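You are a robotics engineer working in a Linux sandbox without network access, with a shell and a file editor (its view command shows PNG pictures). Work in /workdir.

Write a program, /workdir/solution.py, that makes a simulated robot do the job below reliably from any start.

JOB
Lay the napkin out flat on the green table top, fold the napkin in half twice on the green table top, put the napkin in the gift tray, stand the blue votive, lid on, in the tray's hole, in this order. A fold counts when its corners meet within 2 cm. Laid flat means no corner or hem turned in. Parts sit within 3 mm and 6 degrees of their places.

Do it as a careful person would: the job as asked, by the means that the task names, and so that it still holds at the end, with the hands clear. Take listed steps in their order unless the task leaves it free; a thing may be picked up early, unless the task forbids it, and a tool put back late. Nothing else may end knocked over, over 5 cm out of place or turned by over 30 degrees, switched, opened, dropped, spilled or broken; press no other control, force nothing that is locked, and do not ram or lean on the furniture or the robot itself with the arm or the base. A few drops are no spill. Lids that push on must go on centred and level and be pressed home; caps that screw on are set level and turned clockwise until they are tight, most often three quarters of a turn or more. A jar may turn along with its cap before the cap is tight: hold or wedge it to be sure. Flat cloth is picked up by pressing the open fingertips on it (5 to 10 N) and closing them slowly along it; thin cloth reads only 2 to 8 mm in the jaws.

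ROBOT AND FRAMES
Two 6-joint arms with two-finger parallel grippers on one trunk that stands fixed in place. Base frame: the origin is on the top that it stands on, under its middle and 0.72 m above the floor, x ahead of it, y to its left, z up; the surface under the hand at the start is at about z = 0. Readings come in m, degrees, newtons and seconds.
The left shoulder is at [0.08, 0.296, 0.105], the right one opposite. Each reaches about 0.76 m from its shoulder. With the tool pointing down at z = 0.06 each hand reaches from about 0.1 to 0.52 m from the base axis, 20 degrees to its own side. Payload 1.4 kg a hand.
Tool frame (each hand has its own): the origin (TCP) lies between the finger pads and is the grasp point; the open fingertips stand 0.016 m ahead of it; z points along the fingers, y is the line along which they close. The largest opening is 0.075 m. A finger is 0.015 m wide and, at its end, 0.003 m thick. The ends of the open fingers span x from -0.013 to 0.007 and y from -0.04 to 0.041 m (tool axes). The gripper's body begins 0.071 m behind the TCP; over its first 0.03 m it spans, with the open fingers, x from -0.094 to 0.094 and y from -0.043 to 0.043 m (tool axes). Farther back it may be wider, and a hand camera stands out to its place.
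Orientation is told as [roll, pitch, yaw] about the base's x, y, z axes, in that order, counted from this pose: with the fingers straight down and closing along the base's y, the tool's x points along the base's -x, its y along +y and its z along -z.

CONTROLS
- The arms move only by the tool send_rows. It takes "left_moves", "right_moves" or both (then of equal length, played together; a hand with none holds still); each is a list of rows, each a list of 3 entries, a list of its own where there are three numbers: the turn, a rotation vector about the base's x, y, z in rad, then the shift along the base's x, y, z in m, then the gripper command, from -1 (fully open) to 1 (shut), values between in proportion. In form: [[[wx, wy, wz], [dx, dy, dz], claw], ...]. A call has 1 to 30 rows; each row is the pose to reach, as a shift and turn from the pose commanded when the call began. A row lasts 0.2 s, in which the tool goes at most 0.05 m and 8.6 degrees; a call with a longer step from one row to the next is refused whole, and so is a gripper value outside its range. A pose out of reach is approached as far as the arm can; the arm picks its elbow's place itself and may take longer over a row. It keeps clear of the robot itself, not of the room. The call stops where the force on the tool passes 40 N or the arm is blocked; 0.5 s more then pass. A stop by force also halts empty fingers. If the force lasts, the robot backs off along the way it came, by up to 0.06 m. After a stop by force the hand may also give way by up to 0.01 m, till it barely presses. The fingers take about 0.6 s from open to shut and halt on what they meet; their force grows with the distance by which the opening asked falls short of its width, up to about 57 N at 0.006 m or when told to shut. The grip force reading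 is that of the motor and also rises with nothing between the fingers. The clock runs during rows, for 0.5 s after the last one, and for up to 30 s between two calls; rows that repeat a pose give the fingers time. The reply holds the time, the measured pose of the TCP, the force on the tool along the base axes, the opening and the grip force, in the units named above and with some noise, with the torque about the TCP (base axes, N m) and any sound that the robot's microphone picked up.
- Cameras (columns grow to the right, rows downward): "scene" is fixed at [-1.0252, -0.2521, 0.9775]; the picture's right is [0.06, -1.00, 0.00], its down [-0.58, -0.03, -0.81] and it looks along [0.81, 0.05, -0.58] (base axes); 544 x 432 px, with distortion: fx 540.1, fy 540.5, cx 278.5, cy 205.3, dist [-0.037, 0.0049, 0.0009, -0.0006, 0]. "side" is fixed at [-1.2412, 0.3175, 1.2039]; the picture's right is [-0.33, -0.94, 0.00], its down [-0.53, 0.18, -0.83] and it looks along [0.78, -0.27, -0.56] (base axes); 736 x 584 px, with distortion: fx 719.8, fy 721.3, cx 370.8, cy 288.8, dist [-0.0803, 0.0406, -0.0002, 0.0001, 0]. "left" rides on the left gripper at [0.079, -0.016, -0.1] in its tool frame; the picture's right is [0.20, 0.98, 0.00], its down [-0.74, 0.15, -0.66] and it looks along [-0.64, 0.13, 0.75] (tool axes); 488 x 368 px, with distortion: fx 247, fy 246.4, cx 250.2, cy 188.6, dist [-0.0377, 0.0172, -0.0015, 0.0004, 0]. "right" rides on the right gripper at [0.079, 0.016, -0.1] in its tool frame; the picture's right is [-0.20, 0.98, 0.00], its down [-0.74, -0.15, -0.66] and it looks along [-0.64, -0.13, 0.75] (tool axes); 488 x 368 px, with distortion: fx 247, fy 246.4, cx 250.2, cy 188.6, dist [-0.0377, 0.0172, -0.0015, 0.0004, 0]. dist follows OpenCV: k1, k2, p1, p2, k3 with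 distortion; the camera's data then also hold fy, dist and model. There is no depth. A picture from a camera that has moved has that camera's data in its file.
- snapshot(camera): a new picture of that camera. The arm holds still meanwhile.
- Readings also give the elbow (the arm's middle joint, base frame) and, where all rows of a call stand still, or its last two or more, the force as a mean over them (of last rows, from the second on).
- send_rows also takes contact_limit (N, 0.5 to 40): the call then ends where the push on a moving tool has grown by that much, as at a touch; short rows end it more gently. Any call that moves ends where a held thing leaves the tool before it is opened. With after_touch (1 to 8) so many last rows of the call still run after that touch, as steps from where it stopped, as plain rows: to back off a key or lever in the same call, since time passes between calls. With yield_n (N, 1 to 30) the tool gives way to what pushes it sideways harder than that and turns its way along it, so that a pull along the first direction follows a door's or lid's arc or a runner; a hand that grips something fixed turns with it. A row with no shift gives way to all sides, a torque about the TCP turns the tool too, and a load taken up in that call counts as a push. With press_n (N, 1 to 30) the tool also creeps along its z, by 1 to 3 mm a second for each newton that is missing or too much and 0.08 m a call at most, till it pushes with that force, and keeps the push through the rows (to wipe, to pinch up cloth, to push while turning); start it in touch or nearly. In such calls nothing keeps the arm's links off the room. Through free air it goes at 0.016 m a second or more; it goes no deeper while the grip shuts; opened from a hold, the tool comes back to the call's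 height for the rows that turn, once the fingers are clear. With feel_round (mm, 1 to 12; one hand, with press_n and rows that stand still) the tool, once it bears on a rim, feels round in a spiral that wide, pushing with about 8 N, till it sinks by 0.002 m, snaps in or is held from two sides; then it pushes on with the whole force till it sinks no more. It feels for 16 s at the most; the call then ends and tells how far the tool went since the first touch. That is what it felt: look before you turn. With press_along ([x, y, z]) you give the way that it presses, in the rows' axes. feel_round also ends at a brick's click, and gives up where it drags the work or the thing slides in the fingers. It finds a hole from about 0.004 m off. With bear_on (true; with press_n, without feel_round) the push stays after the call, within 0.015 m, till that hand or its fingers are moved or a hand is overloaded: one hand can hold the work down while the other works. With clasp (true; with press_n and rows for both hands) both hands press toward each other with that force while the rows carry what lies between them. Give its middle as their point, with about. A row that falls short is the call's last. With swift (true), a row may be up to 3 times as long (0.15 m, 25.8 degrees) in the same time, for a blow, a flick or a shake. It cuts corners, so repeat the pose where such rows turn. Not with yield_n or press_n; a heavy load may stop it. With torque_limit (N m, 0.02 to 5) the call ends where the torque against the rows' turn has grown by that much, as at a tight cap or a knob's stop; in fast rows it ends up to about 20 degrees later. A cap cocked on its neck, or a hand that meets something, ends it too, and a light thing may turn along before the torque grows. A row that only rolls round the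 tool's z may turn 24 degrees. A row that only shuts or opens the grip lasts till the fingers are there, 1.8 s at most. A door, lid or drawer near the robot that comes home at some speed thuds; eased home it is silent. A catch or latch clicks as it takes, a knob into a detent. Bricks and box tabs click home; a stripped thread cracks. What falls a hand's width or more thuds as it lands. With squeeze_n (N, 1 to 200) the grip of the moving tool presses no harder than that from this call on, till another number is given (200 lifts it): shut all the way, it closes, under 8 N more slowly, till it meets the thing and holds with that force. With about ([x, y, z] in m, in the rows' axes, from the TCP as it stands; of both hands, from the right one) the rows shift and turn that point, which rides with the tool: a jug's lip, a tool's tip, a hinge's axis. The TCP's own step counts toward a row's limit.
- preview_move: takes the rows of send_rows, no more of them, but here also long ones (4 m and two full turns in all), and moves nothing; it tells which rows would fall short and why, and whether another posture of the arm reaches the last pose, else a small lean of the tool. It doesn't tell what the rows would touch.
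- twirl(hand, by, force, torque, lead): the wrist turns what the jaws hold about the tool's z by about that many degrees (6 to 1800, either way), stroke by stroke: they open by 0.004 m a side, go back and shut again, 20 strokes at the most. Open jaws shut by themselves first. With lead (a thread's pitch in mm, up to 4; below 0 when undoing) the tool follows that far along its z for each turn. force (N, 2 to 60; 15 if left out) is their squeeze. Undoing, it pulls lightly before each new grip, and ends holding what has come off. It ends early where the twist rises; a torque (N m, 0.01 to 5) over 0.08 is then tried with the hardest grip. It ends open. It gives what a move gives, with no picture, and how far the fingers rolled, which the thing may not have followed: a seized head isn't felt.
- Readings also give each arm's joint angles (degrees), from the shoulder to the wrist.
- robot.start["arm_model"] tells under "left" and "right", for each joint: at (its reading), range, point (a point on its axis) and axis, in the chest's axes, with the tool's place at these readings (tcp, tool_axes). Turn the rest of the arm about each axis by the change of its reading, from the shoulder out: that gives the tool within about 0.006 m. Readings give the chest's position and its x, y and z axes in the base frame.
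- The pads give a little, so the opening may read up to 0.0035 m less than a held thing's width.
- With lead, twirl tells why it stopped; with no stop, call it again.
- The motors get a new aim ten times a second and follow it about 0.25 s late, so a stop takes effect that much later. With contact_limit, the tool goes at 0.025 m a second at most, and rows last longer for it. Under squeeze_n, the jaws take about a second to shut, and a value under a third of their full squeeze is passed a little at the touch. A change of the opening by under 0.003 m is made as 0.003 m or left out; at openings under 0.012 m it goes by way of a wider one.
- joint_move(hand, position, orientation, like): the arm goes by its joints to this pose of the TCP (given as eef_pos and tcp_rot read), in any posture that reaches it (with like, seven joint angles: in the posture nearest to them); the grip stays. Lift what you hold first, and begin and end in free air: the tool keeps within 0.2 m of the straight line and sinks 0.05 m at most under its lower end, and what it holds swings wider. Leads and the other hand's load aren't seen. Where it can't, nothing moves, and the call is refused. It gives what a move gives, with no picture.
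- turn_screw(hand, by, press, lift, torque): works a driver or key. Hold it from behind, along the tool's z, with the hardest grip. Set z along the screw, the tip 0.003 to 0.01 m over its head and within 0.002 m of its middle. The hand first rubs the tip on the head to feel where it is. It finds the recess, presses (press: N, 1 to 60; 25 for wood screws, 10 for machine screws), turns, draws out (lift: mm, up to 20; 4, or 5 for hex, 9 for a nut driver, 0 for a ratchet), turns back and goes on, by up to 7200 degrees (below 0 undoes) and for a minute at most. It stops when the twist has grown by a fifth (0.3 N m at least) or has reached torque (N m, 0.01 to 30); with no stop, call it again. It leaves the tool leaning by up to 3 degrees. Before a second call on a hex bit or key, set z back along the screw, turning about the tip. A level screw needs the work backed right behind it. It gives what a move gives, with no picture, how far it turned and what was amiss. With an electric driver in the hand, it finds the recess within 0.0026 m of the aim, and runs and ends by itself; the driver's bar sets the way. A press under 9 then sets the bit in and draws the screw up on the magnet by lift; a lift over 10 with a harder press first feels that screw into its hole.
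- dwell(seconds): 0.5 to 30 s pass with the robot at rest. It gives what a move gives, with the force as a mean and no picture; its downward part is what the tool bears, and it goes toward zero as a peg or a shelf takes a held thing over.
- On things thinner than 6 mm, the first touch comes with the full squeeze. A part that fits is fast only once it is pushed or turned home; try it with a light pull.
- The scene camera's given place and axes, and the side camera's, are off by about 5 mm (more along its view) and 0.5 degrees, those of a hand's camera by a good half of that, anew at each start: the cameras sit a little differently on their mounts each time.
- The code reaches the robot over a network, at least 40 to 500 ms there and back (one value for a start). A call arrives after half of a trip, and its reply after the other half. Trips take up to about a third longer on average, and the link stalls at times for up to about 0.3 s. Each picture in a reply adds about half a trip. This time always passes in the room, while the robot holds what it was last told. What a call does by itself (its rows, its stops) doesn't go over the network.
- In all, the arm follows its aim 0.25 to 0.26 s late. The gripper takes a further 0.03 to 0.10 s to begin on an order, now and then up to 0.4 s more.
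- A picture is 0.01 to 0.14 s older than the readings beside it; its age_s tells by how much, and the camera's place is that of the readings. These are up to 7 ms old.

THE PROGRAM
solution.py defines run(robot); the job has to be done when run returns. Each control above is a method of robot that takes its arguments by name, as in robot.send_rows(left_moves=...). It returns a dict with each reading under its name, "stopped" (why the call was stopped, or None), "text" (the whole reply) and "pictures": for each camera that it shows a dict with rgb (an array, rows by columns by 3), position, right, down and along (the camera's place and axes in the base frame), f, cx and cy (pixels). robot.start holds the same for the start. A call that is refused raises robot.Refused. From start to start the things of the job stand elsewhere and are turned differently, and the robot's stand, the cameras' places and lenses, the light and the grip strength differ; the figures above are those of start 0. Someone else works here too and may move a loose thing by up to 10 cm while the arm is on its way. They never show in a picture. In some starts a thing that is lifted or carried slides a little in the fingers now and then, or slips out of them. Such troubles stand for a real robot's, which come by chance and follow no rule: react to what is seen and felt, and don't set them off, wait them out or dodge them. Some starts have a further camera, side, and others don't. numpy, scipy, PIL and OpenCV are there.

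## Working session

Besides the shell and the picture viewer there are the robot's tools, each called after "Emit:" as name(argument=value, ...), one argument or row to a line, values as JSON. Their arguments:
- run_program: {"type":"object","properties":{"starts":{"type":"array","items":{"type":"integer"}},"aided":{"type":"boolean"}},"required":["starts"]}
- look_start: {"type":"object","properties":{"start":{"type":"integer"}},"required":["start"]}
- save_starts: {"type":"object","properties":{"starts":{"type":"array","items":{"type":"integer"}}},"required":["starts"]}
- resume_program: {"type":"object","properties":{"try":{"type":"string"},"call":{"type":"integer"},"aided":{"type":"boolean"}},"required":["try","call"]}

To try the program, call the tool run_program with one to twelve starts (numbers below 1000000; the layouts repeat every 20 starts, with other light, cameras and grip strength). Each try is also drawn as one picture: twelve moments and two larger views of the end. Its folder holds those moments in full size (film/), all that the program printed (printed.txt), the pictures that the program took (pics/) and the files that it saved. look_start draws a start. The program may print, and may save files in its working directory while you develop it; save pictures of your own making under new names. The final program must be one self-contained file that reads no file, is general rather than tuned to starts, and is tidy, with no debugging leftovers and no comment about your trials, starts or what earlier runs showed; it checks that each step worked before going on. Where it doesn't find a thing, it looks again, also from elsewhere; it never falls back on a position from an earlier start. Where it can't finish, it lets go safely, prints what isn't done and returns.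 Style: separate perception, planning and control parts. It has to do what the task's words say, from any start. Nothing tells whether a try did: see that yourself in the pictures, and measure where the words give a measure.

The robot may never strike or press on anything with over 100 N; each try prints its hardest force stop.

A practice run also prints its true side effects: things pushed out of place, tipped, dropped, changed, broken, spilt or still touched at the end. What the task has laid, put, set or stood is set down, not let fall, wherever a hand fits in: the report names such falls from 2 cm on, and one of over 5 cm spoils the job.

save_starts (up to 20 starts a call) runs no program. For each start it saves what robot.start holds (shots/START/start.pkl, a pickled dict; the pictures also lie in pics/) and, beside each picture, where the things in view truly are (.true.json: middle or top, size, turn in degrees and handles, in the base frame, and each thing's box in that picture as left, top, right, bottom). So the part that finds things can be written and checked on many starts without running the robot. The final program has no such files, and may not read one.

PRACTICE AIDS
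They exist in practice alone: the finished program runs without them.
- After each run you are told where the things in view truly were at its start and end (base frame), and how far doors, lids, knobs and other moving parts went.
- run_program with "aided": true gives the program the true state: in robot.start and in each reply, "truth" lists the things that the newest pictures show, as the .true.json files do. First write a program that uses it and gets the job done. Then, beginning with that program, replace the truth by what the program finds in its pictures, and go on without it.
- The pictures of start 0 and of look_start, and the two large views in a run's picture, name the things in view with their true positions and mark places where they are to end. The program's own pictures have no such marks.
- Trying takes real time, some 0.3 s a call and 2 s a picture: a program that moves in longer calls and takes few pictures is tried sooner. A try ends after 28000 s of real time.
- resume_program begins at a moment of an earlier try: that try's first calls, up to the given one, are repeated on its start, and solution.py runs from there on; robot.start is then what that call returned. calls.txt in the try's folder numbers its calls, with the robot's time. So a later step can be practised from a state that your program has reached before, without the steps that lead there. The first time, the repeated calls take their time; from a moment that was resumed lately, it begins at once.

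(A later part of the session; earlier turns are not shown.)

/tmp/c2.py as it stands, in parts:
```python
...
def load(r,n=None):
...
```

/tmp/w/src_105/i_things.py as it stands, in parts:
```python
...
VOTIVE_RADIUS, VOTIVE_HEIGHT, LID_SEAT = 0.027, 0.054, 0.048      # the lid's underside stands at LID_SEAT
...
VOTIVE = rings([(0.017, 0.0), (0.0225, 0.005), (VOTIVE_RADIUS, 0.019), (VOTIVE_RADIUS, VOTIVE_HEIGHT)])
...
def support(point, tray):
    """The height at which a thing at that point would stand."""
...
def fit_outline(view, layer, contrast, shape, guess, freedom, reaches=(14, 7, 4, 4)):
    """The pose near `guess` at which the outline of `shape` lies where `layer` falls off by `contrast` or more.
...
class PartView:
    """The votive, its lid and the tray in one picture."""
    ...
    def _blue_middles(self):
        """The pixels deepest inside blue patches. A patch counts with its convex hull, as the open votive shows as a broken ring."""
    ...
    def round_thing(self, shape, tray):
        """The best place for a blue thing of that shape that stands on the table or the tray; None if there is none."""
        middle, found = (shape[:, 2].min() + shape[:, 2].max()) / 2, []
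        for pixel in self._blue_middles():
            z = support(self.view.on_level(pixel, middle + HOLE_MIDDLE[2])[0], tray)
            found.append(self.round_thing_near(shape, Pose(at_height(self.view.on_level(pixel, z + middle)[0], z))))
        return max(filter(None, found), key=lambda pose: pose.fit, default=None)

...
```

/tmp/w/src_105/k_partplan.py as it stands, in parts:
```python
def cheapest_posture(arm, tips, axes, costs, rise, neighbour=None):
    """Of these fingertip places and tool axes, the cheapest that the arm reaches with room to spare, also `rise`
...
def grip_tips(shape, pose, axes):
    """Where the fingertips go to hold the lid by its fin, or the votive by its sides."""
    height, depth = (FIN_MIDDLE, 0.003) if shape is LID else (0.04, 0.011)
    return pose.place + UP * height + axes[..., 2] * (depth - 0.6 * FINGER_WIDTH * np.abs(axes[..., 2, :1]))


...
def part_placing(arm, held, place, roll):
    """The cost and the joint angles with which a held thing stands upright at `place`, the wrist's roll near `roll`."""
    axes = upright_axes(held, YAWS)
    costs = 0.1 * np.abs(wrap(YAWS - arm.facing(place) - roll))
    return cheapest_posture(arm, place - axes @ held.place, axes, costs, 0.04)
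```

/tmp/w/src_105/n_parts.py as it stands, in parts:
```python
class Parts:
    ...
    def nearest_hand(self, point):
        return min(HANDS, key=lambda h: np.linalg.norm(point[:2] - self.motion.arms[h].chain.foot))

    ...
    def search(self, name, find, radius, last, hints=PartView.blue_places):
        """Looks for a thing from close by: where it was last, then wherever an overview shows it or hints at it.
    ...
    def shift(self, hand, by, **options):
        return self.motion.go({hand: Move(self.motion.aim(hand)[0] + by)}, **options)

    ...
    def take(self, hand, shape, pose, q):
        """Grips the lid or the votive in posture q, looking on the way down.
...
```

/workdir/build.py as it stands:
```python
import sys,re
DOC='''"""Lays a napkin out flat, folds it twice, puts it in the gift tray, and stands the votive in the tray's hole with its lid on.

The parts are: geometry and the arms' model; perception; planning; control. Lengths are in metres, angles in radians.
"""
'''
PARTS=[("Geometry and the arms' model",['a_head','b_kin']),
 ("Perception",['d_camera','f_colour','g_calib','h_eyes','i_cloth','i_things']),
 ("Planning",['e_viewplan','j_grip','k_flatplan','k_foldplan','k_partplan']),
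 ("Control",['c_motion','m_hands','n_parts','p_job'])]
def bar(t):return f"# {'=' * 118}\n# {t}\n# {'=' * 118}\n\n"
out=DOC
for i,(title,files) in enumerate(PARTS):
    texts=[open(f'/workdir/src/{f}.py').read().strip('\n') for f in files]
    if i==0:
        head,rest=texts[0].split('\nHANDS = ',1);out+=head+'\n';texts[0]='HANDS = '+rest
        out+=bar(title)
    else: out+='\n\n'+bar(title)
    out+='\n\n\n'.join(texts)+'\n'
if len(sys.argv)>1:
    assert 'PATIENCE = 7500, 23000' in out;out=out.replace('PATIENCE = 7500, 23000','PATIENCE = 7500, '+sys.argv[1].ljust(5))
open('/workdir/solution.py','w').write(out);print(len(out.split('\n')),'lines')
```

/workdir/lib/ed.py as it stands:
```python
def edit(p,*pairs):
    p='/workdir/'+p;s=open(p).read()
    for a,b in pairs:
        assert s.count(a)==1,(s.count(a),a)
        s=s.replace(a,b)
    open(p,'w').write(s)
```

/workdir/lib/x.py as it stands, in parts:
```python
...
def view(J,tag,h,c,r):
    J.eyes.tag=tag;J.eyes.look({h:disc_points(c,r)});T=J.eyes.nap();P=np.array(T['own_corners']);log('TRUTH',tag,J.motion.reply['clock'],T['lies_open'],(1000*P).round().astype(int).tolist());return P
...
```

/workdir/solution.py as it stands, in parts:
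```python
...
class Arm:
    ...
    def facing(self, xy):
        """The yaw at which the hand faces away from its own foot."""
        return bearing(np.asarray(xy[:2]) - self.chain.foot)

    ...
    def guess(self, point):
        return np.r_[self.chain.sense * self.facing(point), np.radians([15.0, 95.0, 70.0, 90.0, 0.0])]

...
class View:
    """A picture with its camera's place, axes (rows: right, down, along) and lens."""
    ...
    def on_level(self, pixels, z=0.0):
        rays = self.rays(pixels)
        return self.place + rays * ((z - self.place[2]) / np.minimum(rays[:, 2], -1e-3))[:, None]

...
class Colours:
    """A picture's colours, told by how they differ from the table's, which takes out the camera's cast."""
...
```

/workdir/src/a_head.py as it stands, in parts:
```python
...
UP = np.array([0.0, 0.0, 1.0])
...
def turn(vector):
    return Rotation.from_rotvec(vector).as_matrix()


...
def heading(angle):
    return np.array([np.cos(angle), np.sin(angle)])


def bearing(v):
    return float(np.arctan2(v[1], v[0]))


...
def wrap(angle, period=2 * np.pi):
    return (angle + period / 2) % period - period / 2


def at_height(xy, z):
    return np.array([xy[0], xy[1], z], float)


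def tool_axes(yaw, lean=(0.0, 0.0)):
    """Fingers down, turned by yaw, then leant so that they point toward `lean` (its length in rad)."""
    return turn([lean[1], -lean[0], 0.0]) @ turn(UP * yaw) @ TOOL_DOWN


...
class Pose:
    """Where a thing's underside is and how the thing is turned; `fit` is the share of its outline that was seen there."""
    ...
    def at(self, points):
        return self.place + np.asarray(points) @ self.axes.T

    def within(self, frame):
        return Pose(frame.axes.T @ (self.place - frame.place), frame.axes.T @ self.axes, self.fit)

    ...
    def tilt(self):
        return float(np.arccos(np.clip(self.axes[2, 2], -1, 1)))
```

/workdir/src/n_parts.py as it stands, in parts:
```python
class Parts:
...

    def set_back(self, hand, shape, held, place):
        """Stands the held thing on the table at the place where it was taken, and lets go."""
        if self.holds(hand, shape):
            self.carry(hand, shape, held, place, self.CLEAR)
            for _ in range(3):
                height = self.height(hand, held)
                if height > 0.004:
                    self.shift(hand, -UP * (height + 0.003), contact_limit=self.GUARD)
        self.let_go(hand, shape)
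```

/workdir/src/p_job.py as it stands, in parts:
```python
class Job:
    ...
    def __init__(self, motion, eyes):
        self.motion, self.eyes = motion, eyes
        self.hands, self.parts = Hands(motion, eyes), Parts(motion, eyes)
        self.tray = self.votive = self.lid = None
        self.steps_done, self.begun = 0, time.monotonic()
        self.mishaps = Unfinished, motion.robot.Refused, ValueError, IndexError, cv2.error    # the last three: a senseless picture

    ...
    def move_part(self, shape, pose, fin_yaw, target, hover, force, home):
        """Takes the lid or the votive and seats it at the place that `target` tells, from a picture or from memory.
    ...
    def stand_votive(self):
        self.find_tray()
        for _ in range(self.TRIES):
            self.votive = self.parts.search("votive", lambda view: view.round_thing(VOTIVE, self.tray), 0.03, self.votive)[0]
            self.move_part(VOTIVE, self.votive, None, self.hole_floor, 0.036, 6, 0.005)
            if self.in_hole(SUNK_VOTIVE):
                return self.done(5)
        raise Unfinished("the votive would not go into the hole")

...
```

```bash
cd /workdir; awk '$2>935 && $2<1075' runs/107_start241/calls.txt | cut -c1-60 | awk '{printf "%s:%s:%s ",$1,$2,substr($4,1,2)}'; echo; ls runs/107_start241/pics | grep png | tail -125 | tr '\n' ' '; cat src/i_things.py src/k_partplan.py
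```

```text
372:940.6:se 373:940.9:sn 374:942.6:se 375:942.9:sn 376:943.6:sn 377:946.2:se 378:946.5:sn 379:948.7:se 380:950.0:se 381:950.3:sn 382:954.0:se 383:954.3:sn 384:957.3:se 385:960.3:se 386:961.9:se 387:963.5:se 388:966.7:se 389:967.1:sn 390:969.9:se 391:970.2:sn 392:972.9:se 393:973.2:sn 394:976.6:se 395:977.8:se 396:978.2:sn 397:980.1:se 398:981.7:se 399:985.6:se 400:985.9:sn 401:988.8:se 402:989.1:sn 403:991.4:se 404:991.7:sn 405:992.4:sn 406:994.4:se 407:994.7:sn 408:997.2:se 409:997.7:sn 410:999.8:se 411:1000.1:sn 412:1003.1:se 413:1003.4:sn 414:1006.4:se 415:1006.7:sn 416:1009.1:se 417:1009.5:sn 418:1012.2:se 419:1012.6:sn 420:1015.3:se 421:1015.6:sn 422:1017.3:se 423:1017.7:sn 424:1019.5:se 425:1019.8:sn 426:1022.3:se 427:1022.6:sn 428:1025.7:se 429:1026.0:sn 430:1028.5:se 431:1028.9:sn 432:1031.6:se 433:1031.9:sn 434:1033.7:se 435:1034.0:sn 436:1037.4:se 437:1038.7:se 438:1039.0:sn 439:1040.9:se 440:1042.5:se 441:1045.9:se 442:1046.3:sn 443:1048.8:se 444:1049.2:sn 445:1051.5:se 446:1051.8:sn 447:1052.5:sn 448:1054.3:se 449:1054.6:sn 450:1057.1:se 451:1057.4:sn 452:1059.5:se 453:1059.9:sn 454:1062.6:se 455:1062.9:sn 456:1065.7:se 457:1066.0:sn 458:1068.7:se 459:1069.2:sn 460:1072.4:se 461:1072.7:sn 
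469_right.png 471_right.png 473_right.png 475_right.png 477_right.png 479_right.png 481_right.png 483_right.png 485_right.png 488_right.png 493_right.png 495_right.png 497_right.png 498_scene.png 500_right.png 502_right.png 504_right.png 506_right.png 508_right.png 510_right.png 512_right.png 514_right.png 516_right.png 518_right.png 520_right.png 522_right.png 524_right.png 526_right.png 528_right.png 530_right.png 532_right.png 534_right.png 537_right.png 539_right.png 541_right.png 543_left.png 545_left.png 549_right.png 551_right.png 552_scene.png 554_right.png 556_right.png 558_right.png 560_right.png 562_right.png 564_right.png 566_right.png 568_right.png 570_right.png 572_right.png 574_right.png 576_right.png 578_right.png 580_right.png 582_right.png 585_right.png 589_right.png 591_right.png 594_right.png 595_scene.png 597_right.png 599_right.png 602_right.png 606_right.png 608_right.png 610_right.png 611_scene.png 613_right.png 615_right.png 617_right.png 619_right.png 621_right.png 623_right.png 625_right.png 627_right.png 629_right.png 631_right.png 633_right.png 635_right.png 637_right.png 639_right.png 641_right.png 643_right.png 645_right.png 647_right.png 649_right.png 651_right.png 653_right.png 656_right.png 658_left.png 660_right.png 662_right.png 664_right.png 666_left.png 670_right.png 672_right.png 673_scene.png 675_right.png 677_right.png 679_right.png 681_right.png 683_right.png 685_right.png 687_right.png 689_right.png 691_right.png 693_right.png 695_right.png 697_right.png 699_right.png 701_right.png 703_right.png 705_right.png 707_right.png 709_right.png 711_right.png 713_right.png 715_right.png 717_right.png 719_right.png 721_left.png 724_right.png 726_right.png 728_right.png 730_left.png def rings(profile):
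    """Points of a round thing, from pairs of radius and height."""
    return np.array([at_height(r * heading(a), z) for r, z in profile for a in np.radians(np.arange(0, 360, 7.5))])


VOTIVE_RADIUS, VOTIVE_HEIGHT, LID_SEAT = 0.027, 0.054, 0.048      # the lid's underside stands at LID_SEAT
FIN_RADIUS, FIN_THICKNESS, FIN_MIDDLE = 0.012, 0.0076, 0.018
TRAY_SIZE, TRAY_FLOOR = np.array([0.29, 0.21, 0.028]), 0.005      # the tray's x points to the end with the hole
HOLE_RADIUS, HOLE_MIDDLE = 0.028, np.array([0.1025, 0.0, 0.024])
BED_MIDDLE, BED_SIZE = np.array([-0.037, 0.0, TRAY_FLOOR]), np.array([0.202, 0.196])

VOTIVE = rings([(0.017, 0.0), (0.0225, 0.005), (VOTIVE_RADIUS, 0.019), (VOTIVE_RADIUS, VOTIVE_HEIGHT)])
LID = rings([(VOTIVE_RADIUS, 0.007), (VOTIVE_RADIUS, 0.011)])
SUNK_VOTIVE = rings([(VOTIVE_RADIUS, 0.018), (VOTIVE_RADIUS, VOTIVE_HEIGHT)])       # what shows of it in the hole
SHUT_VOTIVE = np.vstack([SUNK_VOTIVE, LID + UP * (LID_SEAT - 0.001)])
HOLE = rings([(HOLE_RADIUS, 0.0)])
TRAY = np.array(list(itertools.product((-0.5, 0.5), (-0.5, 0.5), (0.0, 1.0)))) * TRAY_SIZE


def support(point, tray):
    """The height at which a thing at that point would stand."""
    x, y, _ = (point - tray.place) @ tray.axes
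    if abs(x) > TRAY_SIZE[0] / 2 or abs(y) > TRAY_SIZE[1] / 2:
        return 0.0
    if np.hypot(x - HOLE_MIDDLE[0], y) < 0.012:
        return TRAY_FLOOR
    return HOLE_MIDDLE[2] if x > BED_MIDDLE[0] + BED_SIZE[0] / 2 else TRAY_FLOOR + 4 * LAYER


def outline_samples(pixels, step=3.0):
    """Places along the convex hull of the pixels: the two pixels that each lies between, and how far along."""
    hull = cv2.convexHull(pixels.astype(np.float32), returnPoints=False)[:, 0]
    after = np.roll(hull, -1)
    arc = np.r_[0, np.cumsum(np.linalg.norm(pixels[after] - pixels[hull], axis=1))]
    spots = np.linspace(0, arc[-1], int(np.clip(arc[-1] / step, 24, 400)), endpoint=False)
    piece = np.searchsorted(arc, spots, side="right") - 1
    return hull[piece], after[piece], ((spots - arc[piece]) / np.diff(arc)[piece])[:, None]


def fit_outline(view, layer, contrast, shape, guess, freedom, reaches=(14, 7, 4, 4)):
    """The pose near `guess` at which the outline of `shape` lies where `layer` falls off by `contrast` or more.
    Each row of `freedom` is a likely shift and turn of the thing, in the base's axes."""
    def posed(x):
        change = x @ freedom
        return Pose(guess.place + change[:3], turn(change[3:]) @ guess.axes)

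    x, fit = np.zeros(len(freedom)), 0.0
    for reach in reaches:
        pixels = view.project(posed(x).at(shape))
        first, second, share = outline_samples(pixels)
        spots, along = pixels[first] * (1 - share) + pixels[second] * share, pixels[second] - pixels[first]
        outward = np.c_[along[:, 1], -along[:, 0]] / np.linalg.norm(along, axis=1, keepdims=True)
        steps = np.arange(-reach - 3, reach + 3.1, 0.5)
        lines = spots[:, None] + steps[:, None] * outward[:, None]
        profiles = sample_at(layer, lines)
        falls = (profiles[:, :-12] - profiles[:, 12:]) * view.shows(lines[:, :-12]) * view.shows(lines[:, 12:])
        best = np.argmax(falls * (1 - 0.3 * np.abs(steps[6:-6]) / reach), axis=1)
        seen = view.shows(lines[:, ::4]).all(1)
        used = falls[np.arange(len(best)), best] > contrast
        if used.sum() < 12 or seen.sum() < 12:
            return Pose(guess.place, guess.axes)
        window = np.take_along_axis(profiles, best[:, None] + np.arange(13), axis=1)
        edges = np.sum(spots * outward, 1) + steps[best + 6] + half_way(window, np.arange(-3, 3.1, 0.5))

        def misses(x):
            pixels = view.project(posed(x).at(shape))
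            return np.sum((pixels[first] * (1 - share) + pixels[second] * share) * outward, 1) - edges

        for _ in range(5):
            miss = misses(x)
            slopes = np.array([misses(x + 0.01 * e) - miss for e in np.eye(len(x))]).T / 0.01
            weights = used * 40 / used.sum() / (1 + (miss / (0.2 * reach)) ** 2)
            x = x - np.linalg.solve(slopes.T * weights @ slopes + np.eye(len(x)), slopes.T @ (weights * miss) + x)
        fit = np.sum((np.abs(misses(x)) < 1.5) & used & seen) / max(seen.sum(), 0.4 * len(seen))
    return Pose(posed(x).place, posed(x).axes, float(fit))


def silhouette(view, points, margin=0):
    mask = np.zeros(view.free.shape, np.uint8)
    cv2.fillConvexPoly(mask, cv2.convexHull(np.rint(view.project(points)).astype(np.int32)), 1)
    return ndimage.binary_dilation(mask, iterations=margin) if margin else mask > 0


class PartView:
    """The votive, its lid and the tray in one picture."""

    BLUE, CONTRAST = 0.2, 0.07
    SLIDING = np.eye(6)[:3] * [0.02, 0.02, 0.003, 0, 0, 0]      # the height is as uncertain as the camera's

    def __init__(self, view, open_table):
        self.view, self.open_table = view, open_table
        self.blue = view.colours.blue - view.colours.red
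        balanced = view.rgb.astype(np.float32) / np.exp([view.colours.tint[0], 0.0, view.colours.tint[1]])
        level = np.percentile(view.colours.light[view.free], 60)
        self.coolness = cv2.GaussianBlur(balanced[..., 2] - balanced[..., 0], (0, 0), 0.7) / level
        self.darkness = -view.colours.light / level

    def _on_table(self, mask, z):
        """The part of the mask that may show something at height z over the table."""
        mask = mask & self.view.free & (self.view.colours.light > 25)
        if mask.any():
            mask[mask] = self.open_table(self.view.on_level(np.argwhere(mask)[:, ::-1], z), UP)
        return mask

    def hide(self, shape, pose):
        self.view.free = self.view.free & ~silhouette(self.view, pose.at(shape), margin=3)

    def _blue_middles(self):
        """The pixels deepest inside blue patches. A patch counts with its convex hull, as the open votive shows as a broken ring."""
        blue = self._on_table(self.blue > self.BLUE, 0.02)
        labels, hulls = ndimage.label(ndimage.binary_dilation(blue, iterations=2))[0] * blue, np.zeros(blue.shape, np.uint8)
        for label in np.unique(labels)[1:]:
            cv2.fillConvexPoly(hulls, cv2.convexHull(np.argwhere(labels == label)[:, ::-1].astype(np.int32)), 1)
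        depth = ndimage.distance_transform_edt(hulls)
        for _ in range(5):
            row, column = np.unravel_index(np.argmax(depth), depth.shape)
            if depth[row, column] > 2.5:
                cv2.circle(depth, (int(column), int(row)), int(1.4 * depth[row, column]), 0, -1)
                yield column, row

    def blue_places(self):
        """Where on the table the largest blue patches lie."""
        return [self.view.on_level(pixel, 0.02)[0] for pixel in itertools.islice(self._blue_middles(), 3)]

    def round_thing(self, shape, tray):
        """The best place for a blue thing of that shape that stands on the table or the tray; None if there is none."""
        middle, found = (shape[:, 2].min() + shape[:, 2].max()) / 2, []
        for pixel in self._blue_middles():
            z = support(self.view.on_level(pixel, middle + HOLE_MIDDLE[2])[0], tray)
            found.append(self.round_thing_near(shape, Pose(at_height(self.view.on_level(pixel, z + middle)[0], z))))
        return max(filter(None, found), key=lambda pose: pose.fit, default=None)

    def round_thing_near(self, shape, guess, freedom=SLIDING):
        """The pose of a blue thing that is about at `guess`; None if it is not there."""
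        pose = fit_outline(self.view, self.coolness, self.CONTRAST, shape, guess, freedom)
        is_open = shape is VOTIVE or shape is SUNK_VOTIVE
        top = pose.at(rings([(0.004, 0.0), (0.012, 0.0)]) + UP * (0.044 if is_open else shape[:, 2].max()))
        pixels = self.view.project(top)
        pixels = pixels[self.view.shows(pixels)]
        waxen = np.mean(sample_at(self.blue, pixels) < 0.5 * self.BLUE) > 0.3 if len(pixels) > 20 else is_open
        return pose if pose.fit > 0.6 and waxen == is_open else None

    def held(self, shape, guess, closing):
        """The pose of a thing between the jaws, where it may have slid, or turned about the line of closing."""
        pivot = guess.at(UP * (FIN_MIDDLE if shape is LID else 0.04))
        across = unit(np.cross(closing, guess.axes[:, 2]))
        freedom = np.array([[*across * 0.008, 0, 0, 0], [*guess.axes[:, 2] * 0.004, 0, 0, 0], [*closing * 0.002, 0, 0, 0],
                            [*np.cross(closing, guess.place - pivot) * 0.2, *closing * 0.2]])
        slides = [0 * UP] + [side * across - down * guess.axes[:, 2] for down in (0.008, 0.018) for side in (0.0, -0.008, 0.008)]
        found = [self.round_thing_near(shape, Pose(guess.place + slide, guess.axes), freedom) for slide in slides]
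        return found[0] if found[0] and found[0].fit > 0.85 else max(filter(None, found), key=lambda pose: pose.fit, default=None)

    def fin_yaw(self, lid):
        """The direction of the lid's fin, by the edges that its two faces make in the picture."""
        light = np.log(self.view.rgb.astype(np.float32).sum(2) + 20)
        arc = np.radians(np.arange(-45, 226, 9))
        face = np.c_[FIN_RADIUS * np.cos(arc), np.zeros(len(arc)), FIN_MIDDLE + FIN_RADIUS * np.sin(arc)]
        yaws, strength = np.radians(np.arange(0, 180, 4)), []
        for yaw in yaws:
            pose = Pose(lid.place, turn(UP * yaw))
            levels = np.array([sample_at(light, self.view.project(pose.at(face + [0, y, 0]))) for y in np.arange(-0.0075, 0.0076, 0.001)])
            steps = np.abs(ndimage.uniform_filter1d(levels[2:] - levels[:-2], 7, axis=1)).mean(1)
            strength.append(steps[:6].max() + steps[-6:].max())
        return float(yaws[np.argmax(ndimage.gaussian_filter1d(strength, 1.5, mode="wrap"))])

    def tray(self, last):
        """The tray's pose, near the last one or else anywhere; None if it is not seen."""
        near = last and self._tray_near(last)
        return near if near and near.fit > 0.7 else self._tray_anywhere(last) or near

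    def _tray_near(self, guess):
        freedom = np.vstack([self.SLIDING, [0, 0, 0, 0, 0, 0.1]])
        pose = fit_outline(self.view, -self.coolness, self.CONTRAST, TRAY, guess, freedom, (24, 12, 6, 4))
        return pose if pose.fit > 0.5 else None

    def _tray_anywhere(self, last):
        """Which end is which is told by the last pose, or at first by the empty hole."""
        colours = self.view.colours
        wooden = self._on_table((colours.red > 0.2) & (colours.blue < -0.3 * colours.red), TRAY_SIZE[2])
        pixels = np.argwhere(largest_part(ndimage.binary_opening(wooden, iterations=2)))[::3, ::-1]
        if len(pixels) < 100:
            return None
        middle, size, angle = cv2.minAreaRect(self.view.on_level(pixels, 0.02)[:, :2].astype(np.float32) * 1000)
        yaw = np.radians(angle) + (size[1] > size[0]) * np.pi / 2
        poses = [Pose(at_height(middle, 0.0) / 1000, turn(UP * (yaw + half))) for half in (0.0, np.pi)]
        poses = [self._tray_near(pose) or pose for pose in poses]
        return self._tray_near(max(poses, key=(lambda pose: pose.axes[:, 0] @ last.axes[:, 0]) if last else self._hole_contrast))

    def _hole_contrast(self, tray):
        inner, outer = (self.view.project(tray.at(HOLE * scale + HOLE_MIDDLE)) for scale in (0.8, 1.2))
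        darker = (sample_at(self.darkness, inner) - sample_at(self.darkness, outer))[self.view.shows(inner) & self.view.shows(outer)]
        return np.percentile(darker, 30) if len(darker) > 15 else 0.03

    def napkin_points(self, z):
        """A point at that height for each pixel that shows the napkin's colour."""
        pixels = np.argwhere(ndimage.binary_opening(self._on_table(self.view.colours.orange, z)))[:, ::-1]
        return self.view.on_level(pixels, z) if len(pixels) else np.zeros((0, 3))

    def holds_napkin(self, tray):
        """Whether the napkin is seen in the tray's compartment, and nowhere else."""
        points = (self.napkin_points(0.013) - tray.place) @ tray.axes - BED_MIDDLE
        return len(points) > 1500 and np.mean(np.abs(points[:, :2]) > BED_SIZE / 2 + 0.002) < 0.01

    def hole(self, tray):
        """The middle of the hole's rim; None if it is not seen."""
        pose = fit_outline(self.view, self.darkness, self.CONTRAST, HOLE, Pose(tray.at(HOLE_MIDDLE)), 0.2 * self.SLIDING, (6, 4, 4))
        return pose if pose.fit > 0.7 else None
def cheapest_posture(arm, tips, axes, costs, rise, neighbour=None):
    """Of these fingertip places and tool axes, the cheapest that the arm reaches with room to spare, also `rise`
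    higher: its cost and joint angles. The cost is infinite if there is none."""
    outward = at_height(heading(arm.facing(tips.mean(0))), 0.0)
    (q, reached), (above, reached_above) = arm.reach(tips, axes), arm.reach(tips + UP * rise + 0.006 * outward, axes)
    room = np.minimum(arm.clearance(q, neighbour), arm.clearance(above, neighbour))
    costs = costs + 0.3 * (q[:, 5] / np.radians(100)) ** 4 + 20 * np.maximum(0.02 - room, 0)
    costs = np.where(reached & reached_above & (room > 0), costs, np.inf)
    return float(costs.min()), q[np.argmin(costs)]


def grip_tips(shape, pose, axes):
    """Where the fingertips go to hold the lid by its fin, or the votive by its sides."""
    height, depth = (FIN_MIDDLE, 0.003) if shape is LID else (0.04, 0.011)
    return pose.place + UP * height + axes[..., 2] * (depth - 0.6 * FINGER_WIDTH * np.abs(axes[..., 2, :1]))


def part_grip(arm, shape, pose, fin_yaw=None):
    """The cost and the joint angles of the best grip on the lid or the votive."""
    yaws = YAWS if fin_yaw is None else YAWS + fin_yaw
    yaw, lean = (x.ravel() for x in np.meshgrid(yaws, np.radians([0, 10, -10, 20, -20, 30, -30, 40, -40])))
    axes = turn(yaw[:, None] * UP) @ TOOL_DOWN @ turn(lean[:, None] * [0.0, 1.0, 0.0])
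    askew = 0.0 if fin_yaw is None else np.abs(wrap(yaw - fin_yaw, np.pi))
    costs = (lean / np.radians(25)) ** 2 + np.where(askew < np.radians(50), (askew / np.radians(20)) ** 2, np.inf)
    return cheapest_posture(arm, grip_tips(shape, pose, axes), axes, costs, 0.035)


def upright_axes(held, yaw):
    """Tool axes of about that yaw with which a thing stands upright that is `held` in the tool's frame."""
    axes = turn(np.asarray(yaw)[..., None] * UP) @ TOOL_DOWN
    own_up = axes @ held.axes[:, 2]
    return turn(np.cross(own_up, UP) * np.arccos(np.clip(own_up[..., 2:], -1, 1))
                / (np.linalg.norm(own_up[..., :2], axis=-1, keepdims=True) + 1e-9)) @ axes


def part_placing(arm, held, place, roll):
    """The cost and the joint angles with which a held thing stands upright at `place`, the wrist's roll near `roll`."""
    axes = upright_axes(held, YAWS)
    costs = 0.1 * np.abs(wrap(YAWS - arm.facing(place) - roll))
    return cheapest_posture(arm, place - axes @ held.place, axes, costs, 0.04)
```

```bash
cd /workdir; python3 - <<'E'
from PIL import Image,ImageDraw
import glob,os,json
fs=[f for f in sorted(glob.glob('runs/107_start241/pics/*.png')) if 395<=int(os.path.basename(f)[:3])<=475]
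print([os.path.basename(f)[:5] for f in fs])
# start from the pictures around the votive step
sel=[f for f in fs if 'scene' not in f]
k0=[i for i,f in enumerate(fs) if 'scene' in f]
print(k0)
sel=fs[4:28]
W,H=326,246
o=Image.new('RGB',(6*W,4*H))
for k,f in enumerate(sel):
    i=Image.open(f).convert('RGB').resize((W,H));ImageDraw.Draw(i).text((4,4),os.path.basename(f),fill=(255,255,0));o.paste(i,(k%6*W,k//6*H))
o.save('view/a.png')
E
ls lib
```

```text
['401_l', '402_r', '404_r', '406_r', '409_r', '410_s', '414_r', '419_s', '423_r', '425_r', '426_s', '428_r', '431_r', '433_r', '439_r', '441_r', '443_r', '446_r', '450_r', '452_r', '454_r', '455_s', '457_r', '459_r', '461_r', '463_r', '465_r', '467_r', '469_r', '471_r', '473_r', '475_r']
[5, 7, 10, 21]
__pycache__
ab.py
brief.py
cam.py
cv.py
cview.py
dev.py
draw.py
ed.py
exp.py
f2.py
f2b.py
f2c.py
f2d.py
f2one.py
fake.py
fv.py
hs.py
hv.py
last.py
posefit.py
probe0.pkl
probe1.pkl
pv.py
rob.py
scn.py
show.py
sv.py
tp.py
tv.py
x.py
```

View /workdir/view/a.png

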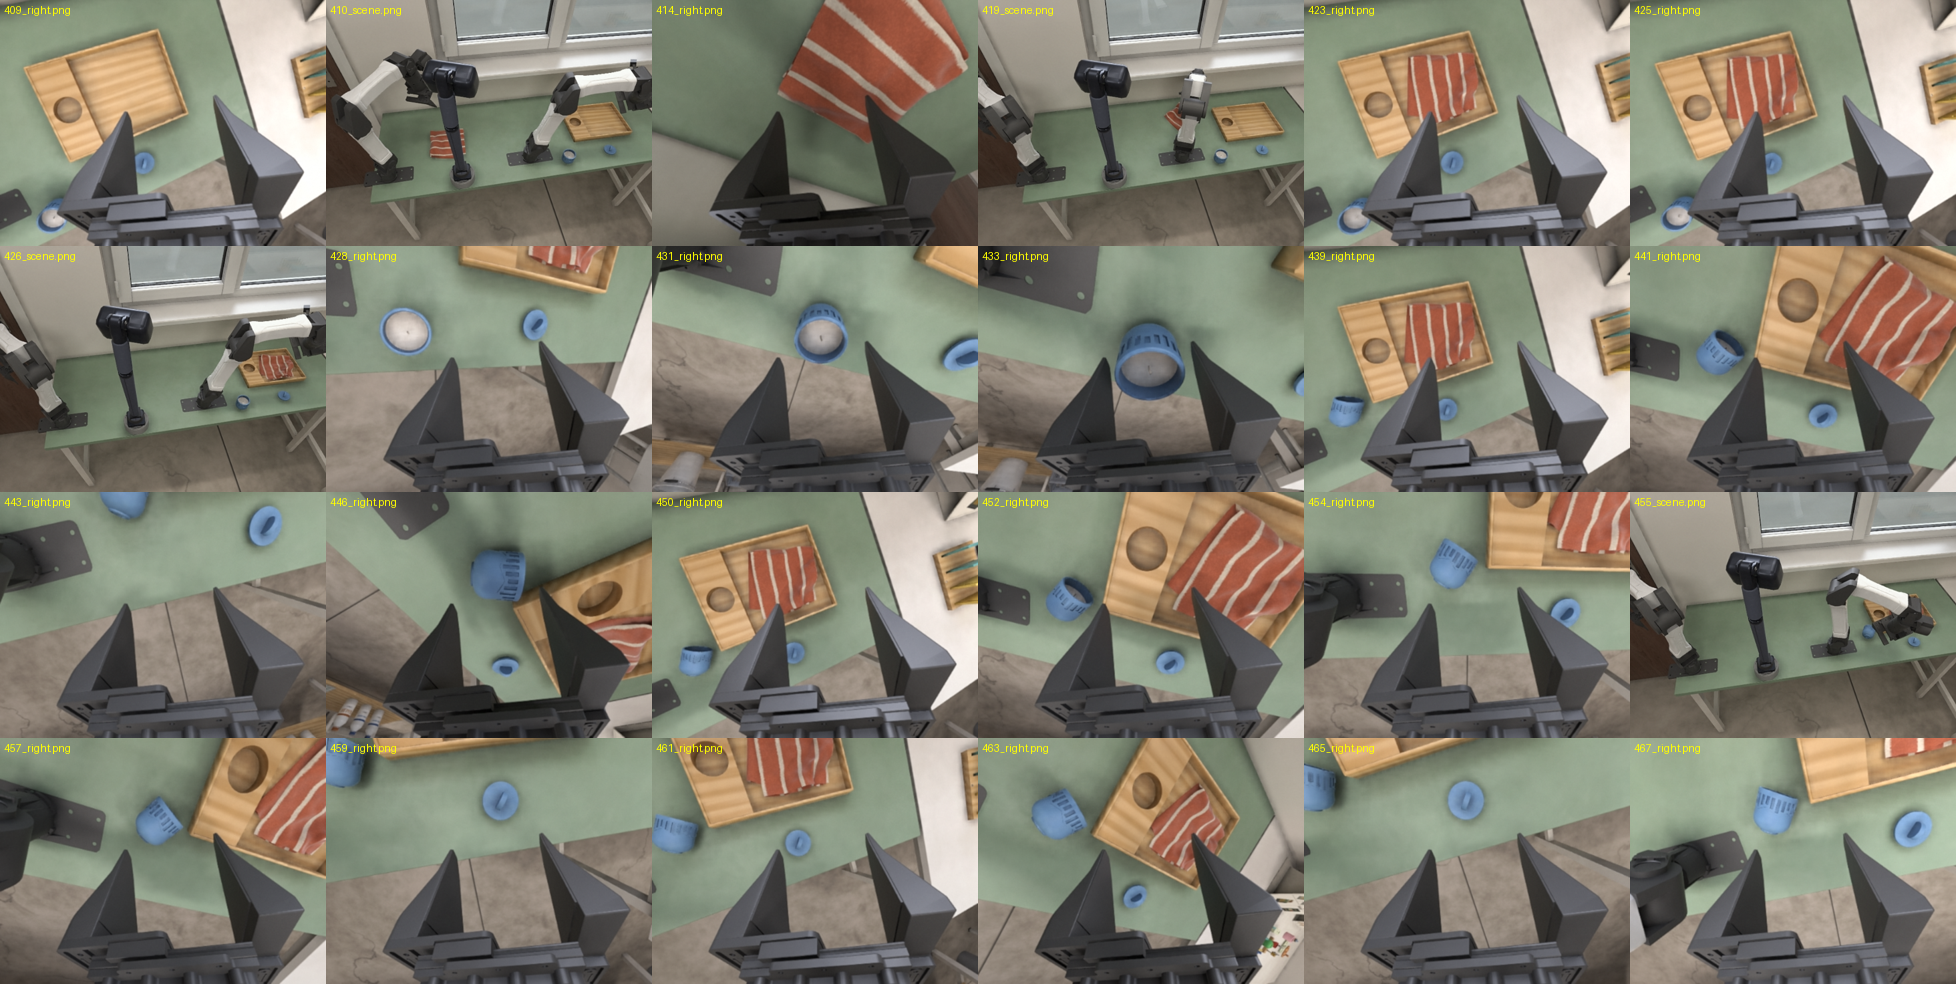

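```bash
cd /workdir; cp -r src /tmp/w/src_107; python3 - <<'E'
import sys;sys.path.insert(0,'lib')
from ed import edit
edit('src/a_head.py',("""        return float(np.arccos(np.clip(self.axes[2, 2], -1, 1)))
""","""        return float(np.arccos(np.clip(self.axes[2, 2], -1, 1)))

    @property
    def lying(self):
        return self.tilt > np.pi / 3
"""))
edit('src/i_things.py',("""    def round_thing_near(self, shape, guess, freedom=SLIDING):
        \"\"\"The pose of a blue thing that is about at `guess`; None if it is not there.\"\"\"
""","""    def votive(self, tray, may_lie):
        \"\"\"The pose of the open votive, standing or, if it may have fallen over, on its side; None if it is not seen.\"\"\"
        standing, found = self.round_thing(VOTIVE, tray), []
        for pixel in itertools.islice(self._blue_middles(), 3 * may_lie):
            z = support(self.view.on_level(pixel, VOTIVE_RADIUS)[0], tray) + VOTIVE_RADIUS
            for axes in turn(np.linspace(0, 2 * np.pi, 12, endpoint=False)[:, None] * UP) @ turn([0.0, np.pi / 2, 0.0]):
                found.append(self._lying_near(Pose(self.view.on_level(pixel, z)[0] - axes[:, 2] * VOTIVE_HEIGHT / 2, axes)))
        lying = max(filter(None, found), key=lambda pose: pose.fit, default=None)
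        return lying if lying and lying.fit > (standing.fit + 0.1 if standing else 0.8) else standing

    def _lying_near(self, guess):
        spin = [*np.cross(guess.axes[:, 2], UP) * 0.3 * VOTIVE_HEIGHT / 2, *UP * 0.3]
        pose = fit_outline(self.view, self.coolness, self.CONTRAST, VOTIVE, guess, np.vstack([self.SLIDING, spin]))
        return pose if pose.fit > 0.6 else None

    def round_thing_near(self, shape, guess, freedom=SLIDING):
        \"\"\"The pose of a blue thing that is about at `guess`; None if it is not there.\"\"\"
        if guess.lying:
            return self._lying_near(guess)
"""))
edit('src/k_partplan.py',("""(0.04, 0.011)
    return pose.place + UP * height + axes""","""(0.04, 0.02 if pose.lying else 0.011)
    return pose.at(UP * height) + axes"""))
open('src/k_partplan.py','a').write('''

def righting_grip(arm, pose, place):
    """Joint angles for a grip on the lying votive, aslant from its open end, with which a quarter turn stands it up
    at `place`; None if there is none."""
    yaw, options = bearing(pose.axes[:, 2]), []
    for half, lean in itertools.product((0.0, np.pi), np.radians([45, 35, 55, 25, 65, 15])):
        axes = tool_axes(yaw + half, -lean * heading(yaw))
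        tip = grip_tips(VOTIVE, pose, axes)
        cost, q = cheapest_posture(arm, tip[None], axes[None], abs(lean - np.pi / 4), 0.035)
        if np.isfinite(cost):
            options.append((cost + part_placing(arm, pose.within(Pose(tip, axes)), place, wrap(yaw + half - arm.facing(tip)))[0], q))
    cost, q = min(options, key=lambda option: option[0], default=(np.inf, None))
    return q if np.isfinite(cost) else None
''')
edit('src/n_parts.py',("""    def set_back(self""","""    def set_upright(self, pose, places):
        \"\"\"Stands the lying votive up at the first of these places at which the arm can.\"\"\"
        hand = self.nearest_hand(pose.place)
        for place in places:
            q = righting_grip(self.motion.arms[hand], pose, place)
            if q is not None:
                held = self.take(hand, VOTIVE, pose, q)
                if held is not None:
                    self.shift(hand, UP * 0.035, speed=0.06)
                    self.set_back(hand, VOTIVE, held, place)
                return

    def set_back(self"""))
edit('src/p_job.py',("""            self.votive = self.parts.search("votive", lambda view: view.round_thing(VOTIVE, self.tray), 0.03, self.votive)[0]
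            self.move_part(VOTIVE""","""            self.votive = self.parts.search("votive", lambda view: view.votive(self.tray, bool(self.votive)), 0.03, self.votive)[0]
            if self.votive.lying:
                middle = at_height(self.votive.at(UP * VOTIVE_HEIGHT / 2), 0.0)
                self.parts.set_upright(self.votive, [middle] * (support(middle, self.tray) == 0) + self.stood_at)
                continue
            self.stood_at = self.stood_at or [self.votive.place]
            self.move_part(VOTIVE"""),
("self.steps_done, self.begun = 0, time.monotonic()","self.stood_at, self.steps_done, self.begun = [], 0, time.monotonic()"))
E
python3 build.py; cat > /tmp/w/ly.py <<'E'
import sys,glob,json,os,time;sys.path.insert(0,'/workdir')
from solution import *
from PIL import Image
tray=Pose([.21,-.67,0],turn(UP*np.pi/2))
ot=lambda p,e:(p[...,0]>-.06)&(p[...,0]<.44)&(p[...,1]>-.95)
def go(f):
    p=json.load(open(f[:-3]+'json'));p['rgb']=np.array(Image.open(f).convert('RGB'));v=View(p);v.colours=Colours(v,None,0.25)
    pv=PartView(v,ot);t=time.time();r=pv.votive(tray,True);s=pv.round_thing(VOTIVE,tray)
    print(f[-13:-8],r and (r.lying,np.round(r.at(UP*.027),3).tolist(),round(np.degrees(bearing(r.axes[:,2]))),round(r.fit,2)),s and round(s.fit,2),round(time.time()-t,1),flush=True)
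for n in (428,431,433,441,446,452,454,457,459,463,467):go(f'/workdir/runs/107_start241/pics/{n}_right.png')
E
timeout 60 python3 /tmp/w/ly.py; cat lib/dev.py | head -50; grep -l -i "left the tool" runs/103_*/printed.txt; sed -n '/^def run/,$p' runs/103_start200/solution.py | head -30
```

```text
2905 lines
428_r (False, [0.028, -0.444, 0.027], 0, 1.0) 1.0 0.4
431_r (False, [0.019, -0.446, 0.025], 0, 0.88) 0.88 0.6
433_r (False, [0.019, -0.45, 0.024], 0, 0.8) 0.8 0.2
441_r (True, [0.103, -0.456, 0.024], -32, 1.0) None 0.3
446_r (True, [0.107, -0.466, 0.024], -32, 0.91) None 0.3
452_r (True, [0.102, -0.457, 0.025], -32, 1.0) None 0.3
454_r (True, [0.114, -0.457, 0.022], -32, 0.95) None 0.4
457_r None None 0.2
459_r None None 0.6
463_r (True, [0.113, -0.459, 0.025], -32, 0.94) None 0.4
467_r None None 0.4
import pickle, glob, numpy as np, builtins, time, copy
for f in sorted(glob.glob('/workdir/src/[a-y]_*.py')): exec(compile(open(f).read(),f,'exec'))
np.set_printoptions(precision=3,suppress=True,linewidth=170)
S0=pickle.load(open('/workdir/shots/0/start.pkl','rb'));MODEL=S0['arm_model']
R=np.radians
def log(*a,**k):
    with open('log.txt','a') as f: builtins.print(*a,file=f,**k)
def slim(r): return {k:v for k,v in r.items() if k not in('pictures','text','arm_model','truth')}
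class DevEyes(Eyes):
    """saves every prepared view"""
    def __init__(s,m,start): s.shots=[];s.tag='start';s.truth=start.get('truth');super().__init__(m,start)
    def picture(s,c):
        r=s.motion.robot.snapshot(camera=c);s.truth=r.get('truth');return s._prepare(c,r['pictures'][c])
    def _prepare(s,c,p):
        v=super()._prepare(c,p)
        rec=dict(cam=c,tag=s.tag,pic=p,truth=s.truth,state=slim(s.motion.reply),place=v.place,axes=v.axes,free=np.packbits(v.free),tint=v.colours.tint)
        with open('shots.pkl','ab') as f: pickle.dump(rec,f)
        v.index=len(s.shots);s.shots.append(1);return v
    def nap(s):
        for t in s.truth or []:
            if t['name']=='napkin':return t
def load_shots(run):
    out=[]
    with open(f'/workdir/runs/{run}/shots.pkl','rb') as f:
        while True:
            try: out.append(pickle.load(f))
            except EOFError: break
    return out[0] if isinstance(out[0],list) else out
def view_of(s):
    v=View(s['pic'])
    if 'place' in s:
        v.place,v.axes=s['place'],s['axes'];v.free=np.unpackbits(s['free'])[:v.free.size].reshape(v.free.shape)>0
    v.colours=Colours(v,s.get('tint'));return v
def truth_of(s,name='napkin'):
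    for t in s['truth'] or []:
        if t['name']==name and 'centre' in t:return t
def say(m,h,tag=''):
    L=m.reply;log(tag,h,L['clock'],'aim',m.aim(h)[0],'tip',m.tip(h)[0],'F',L[h+'_force'],'open',L[h+'_opening'],L[h+'_gripper_force'],(L['stopped'] or '')[:70])
def run(robot):
    J=setup(robot);J.diagnose=False
    try:
        J.stand_votive();J.put_lid_on()
    except Unfinished as x: log('UNFINISHED',x);print('UNFINISHED',x)
    except Exception: log(traceback.format_exc());print(traceback.format_exc())
    J.clear_hands();log('END',J.steps_done,J.clock())
```

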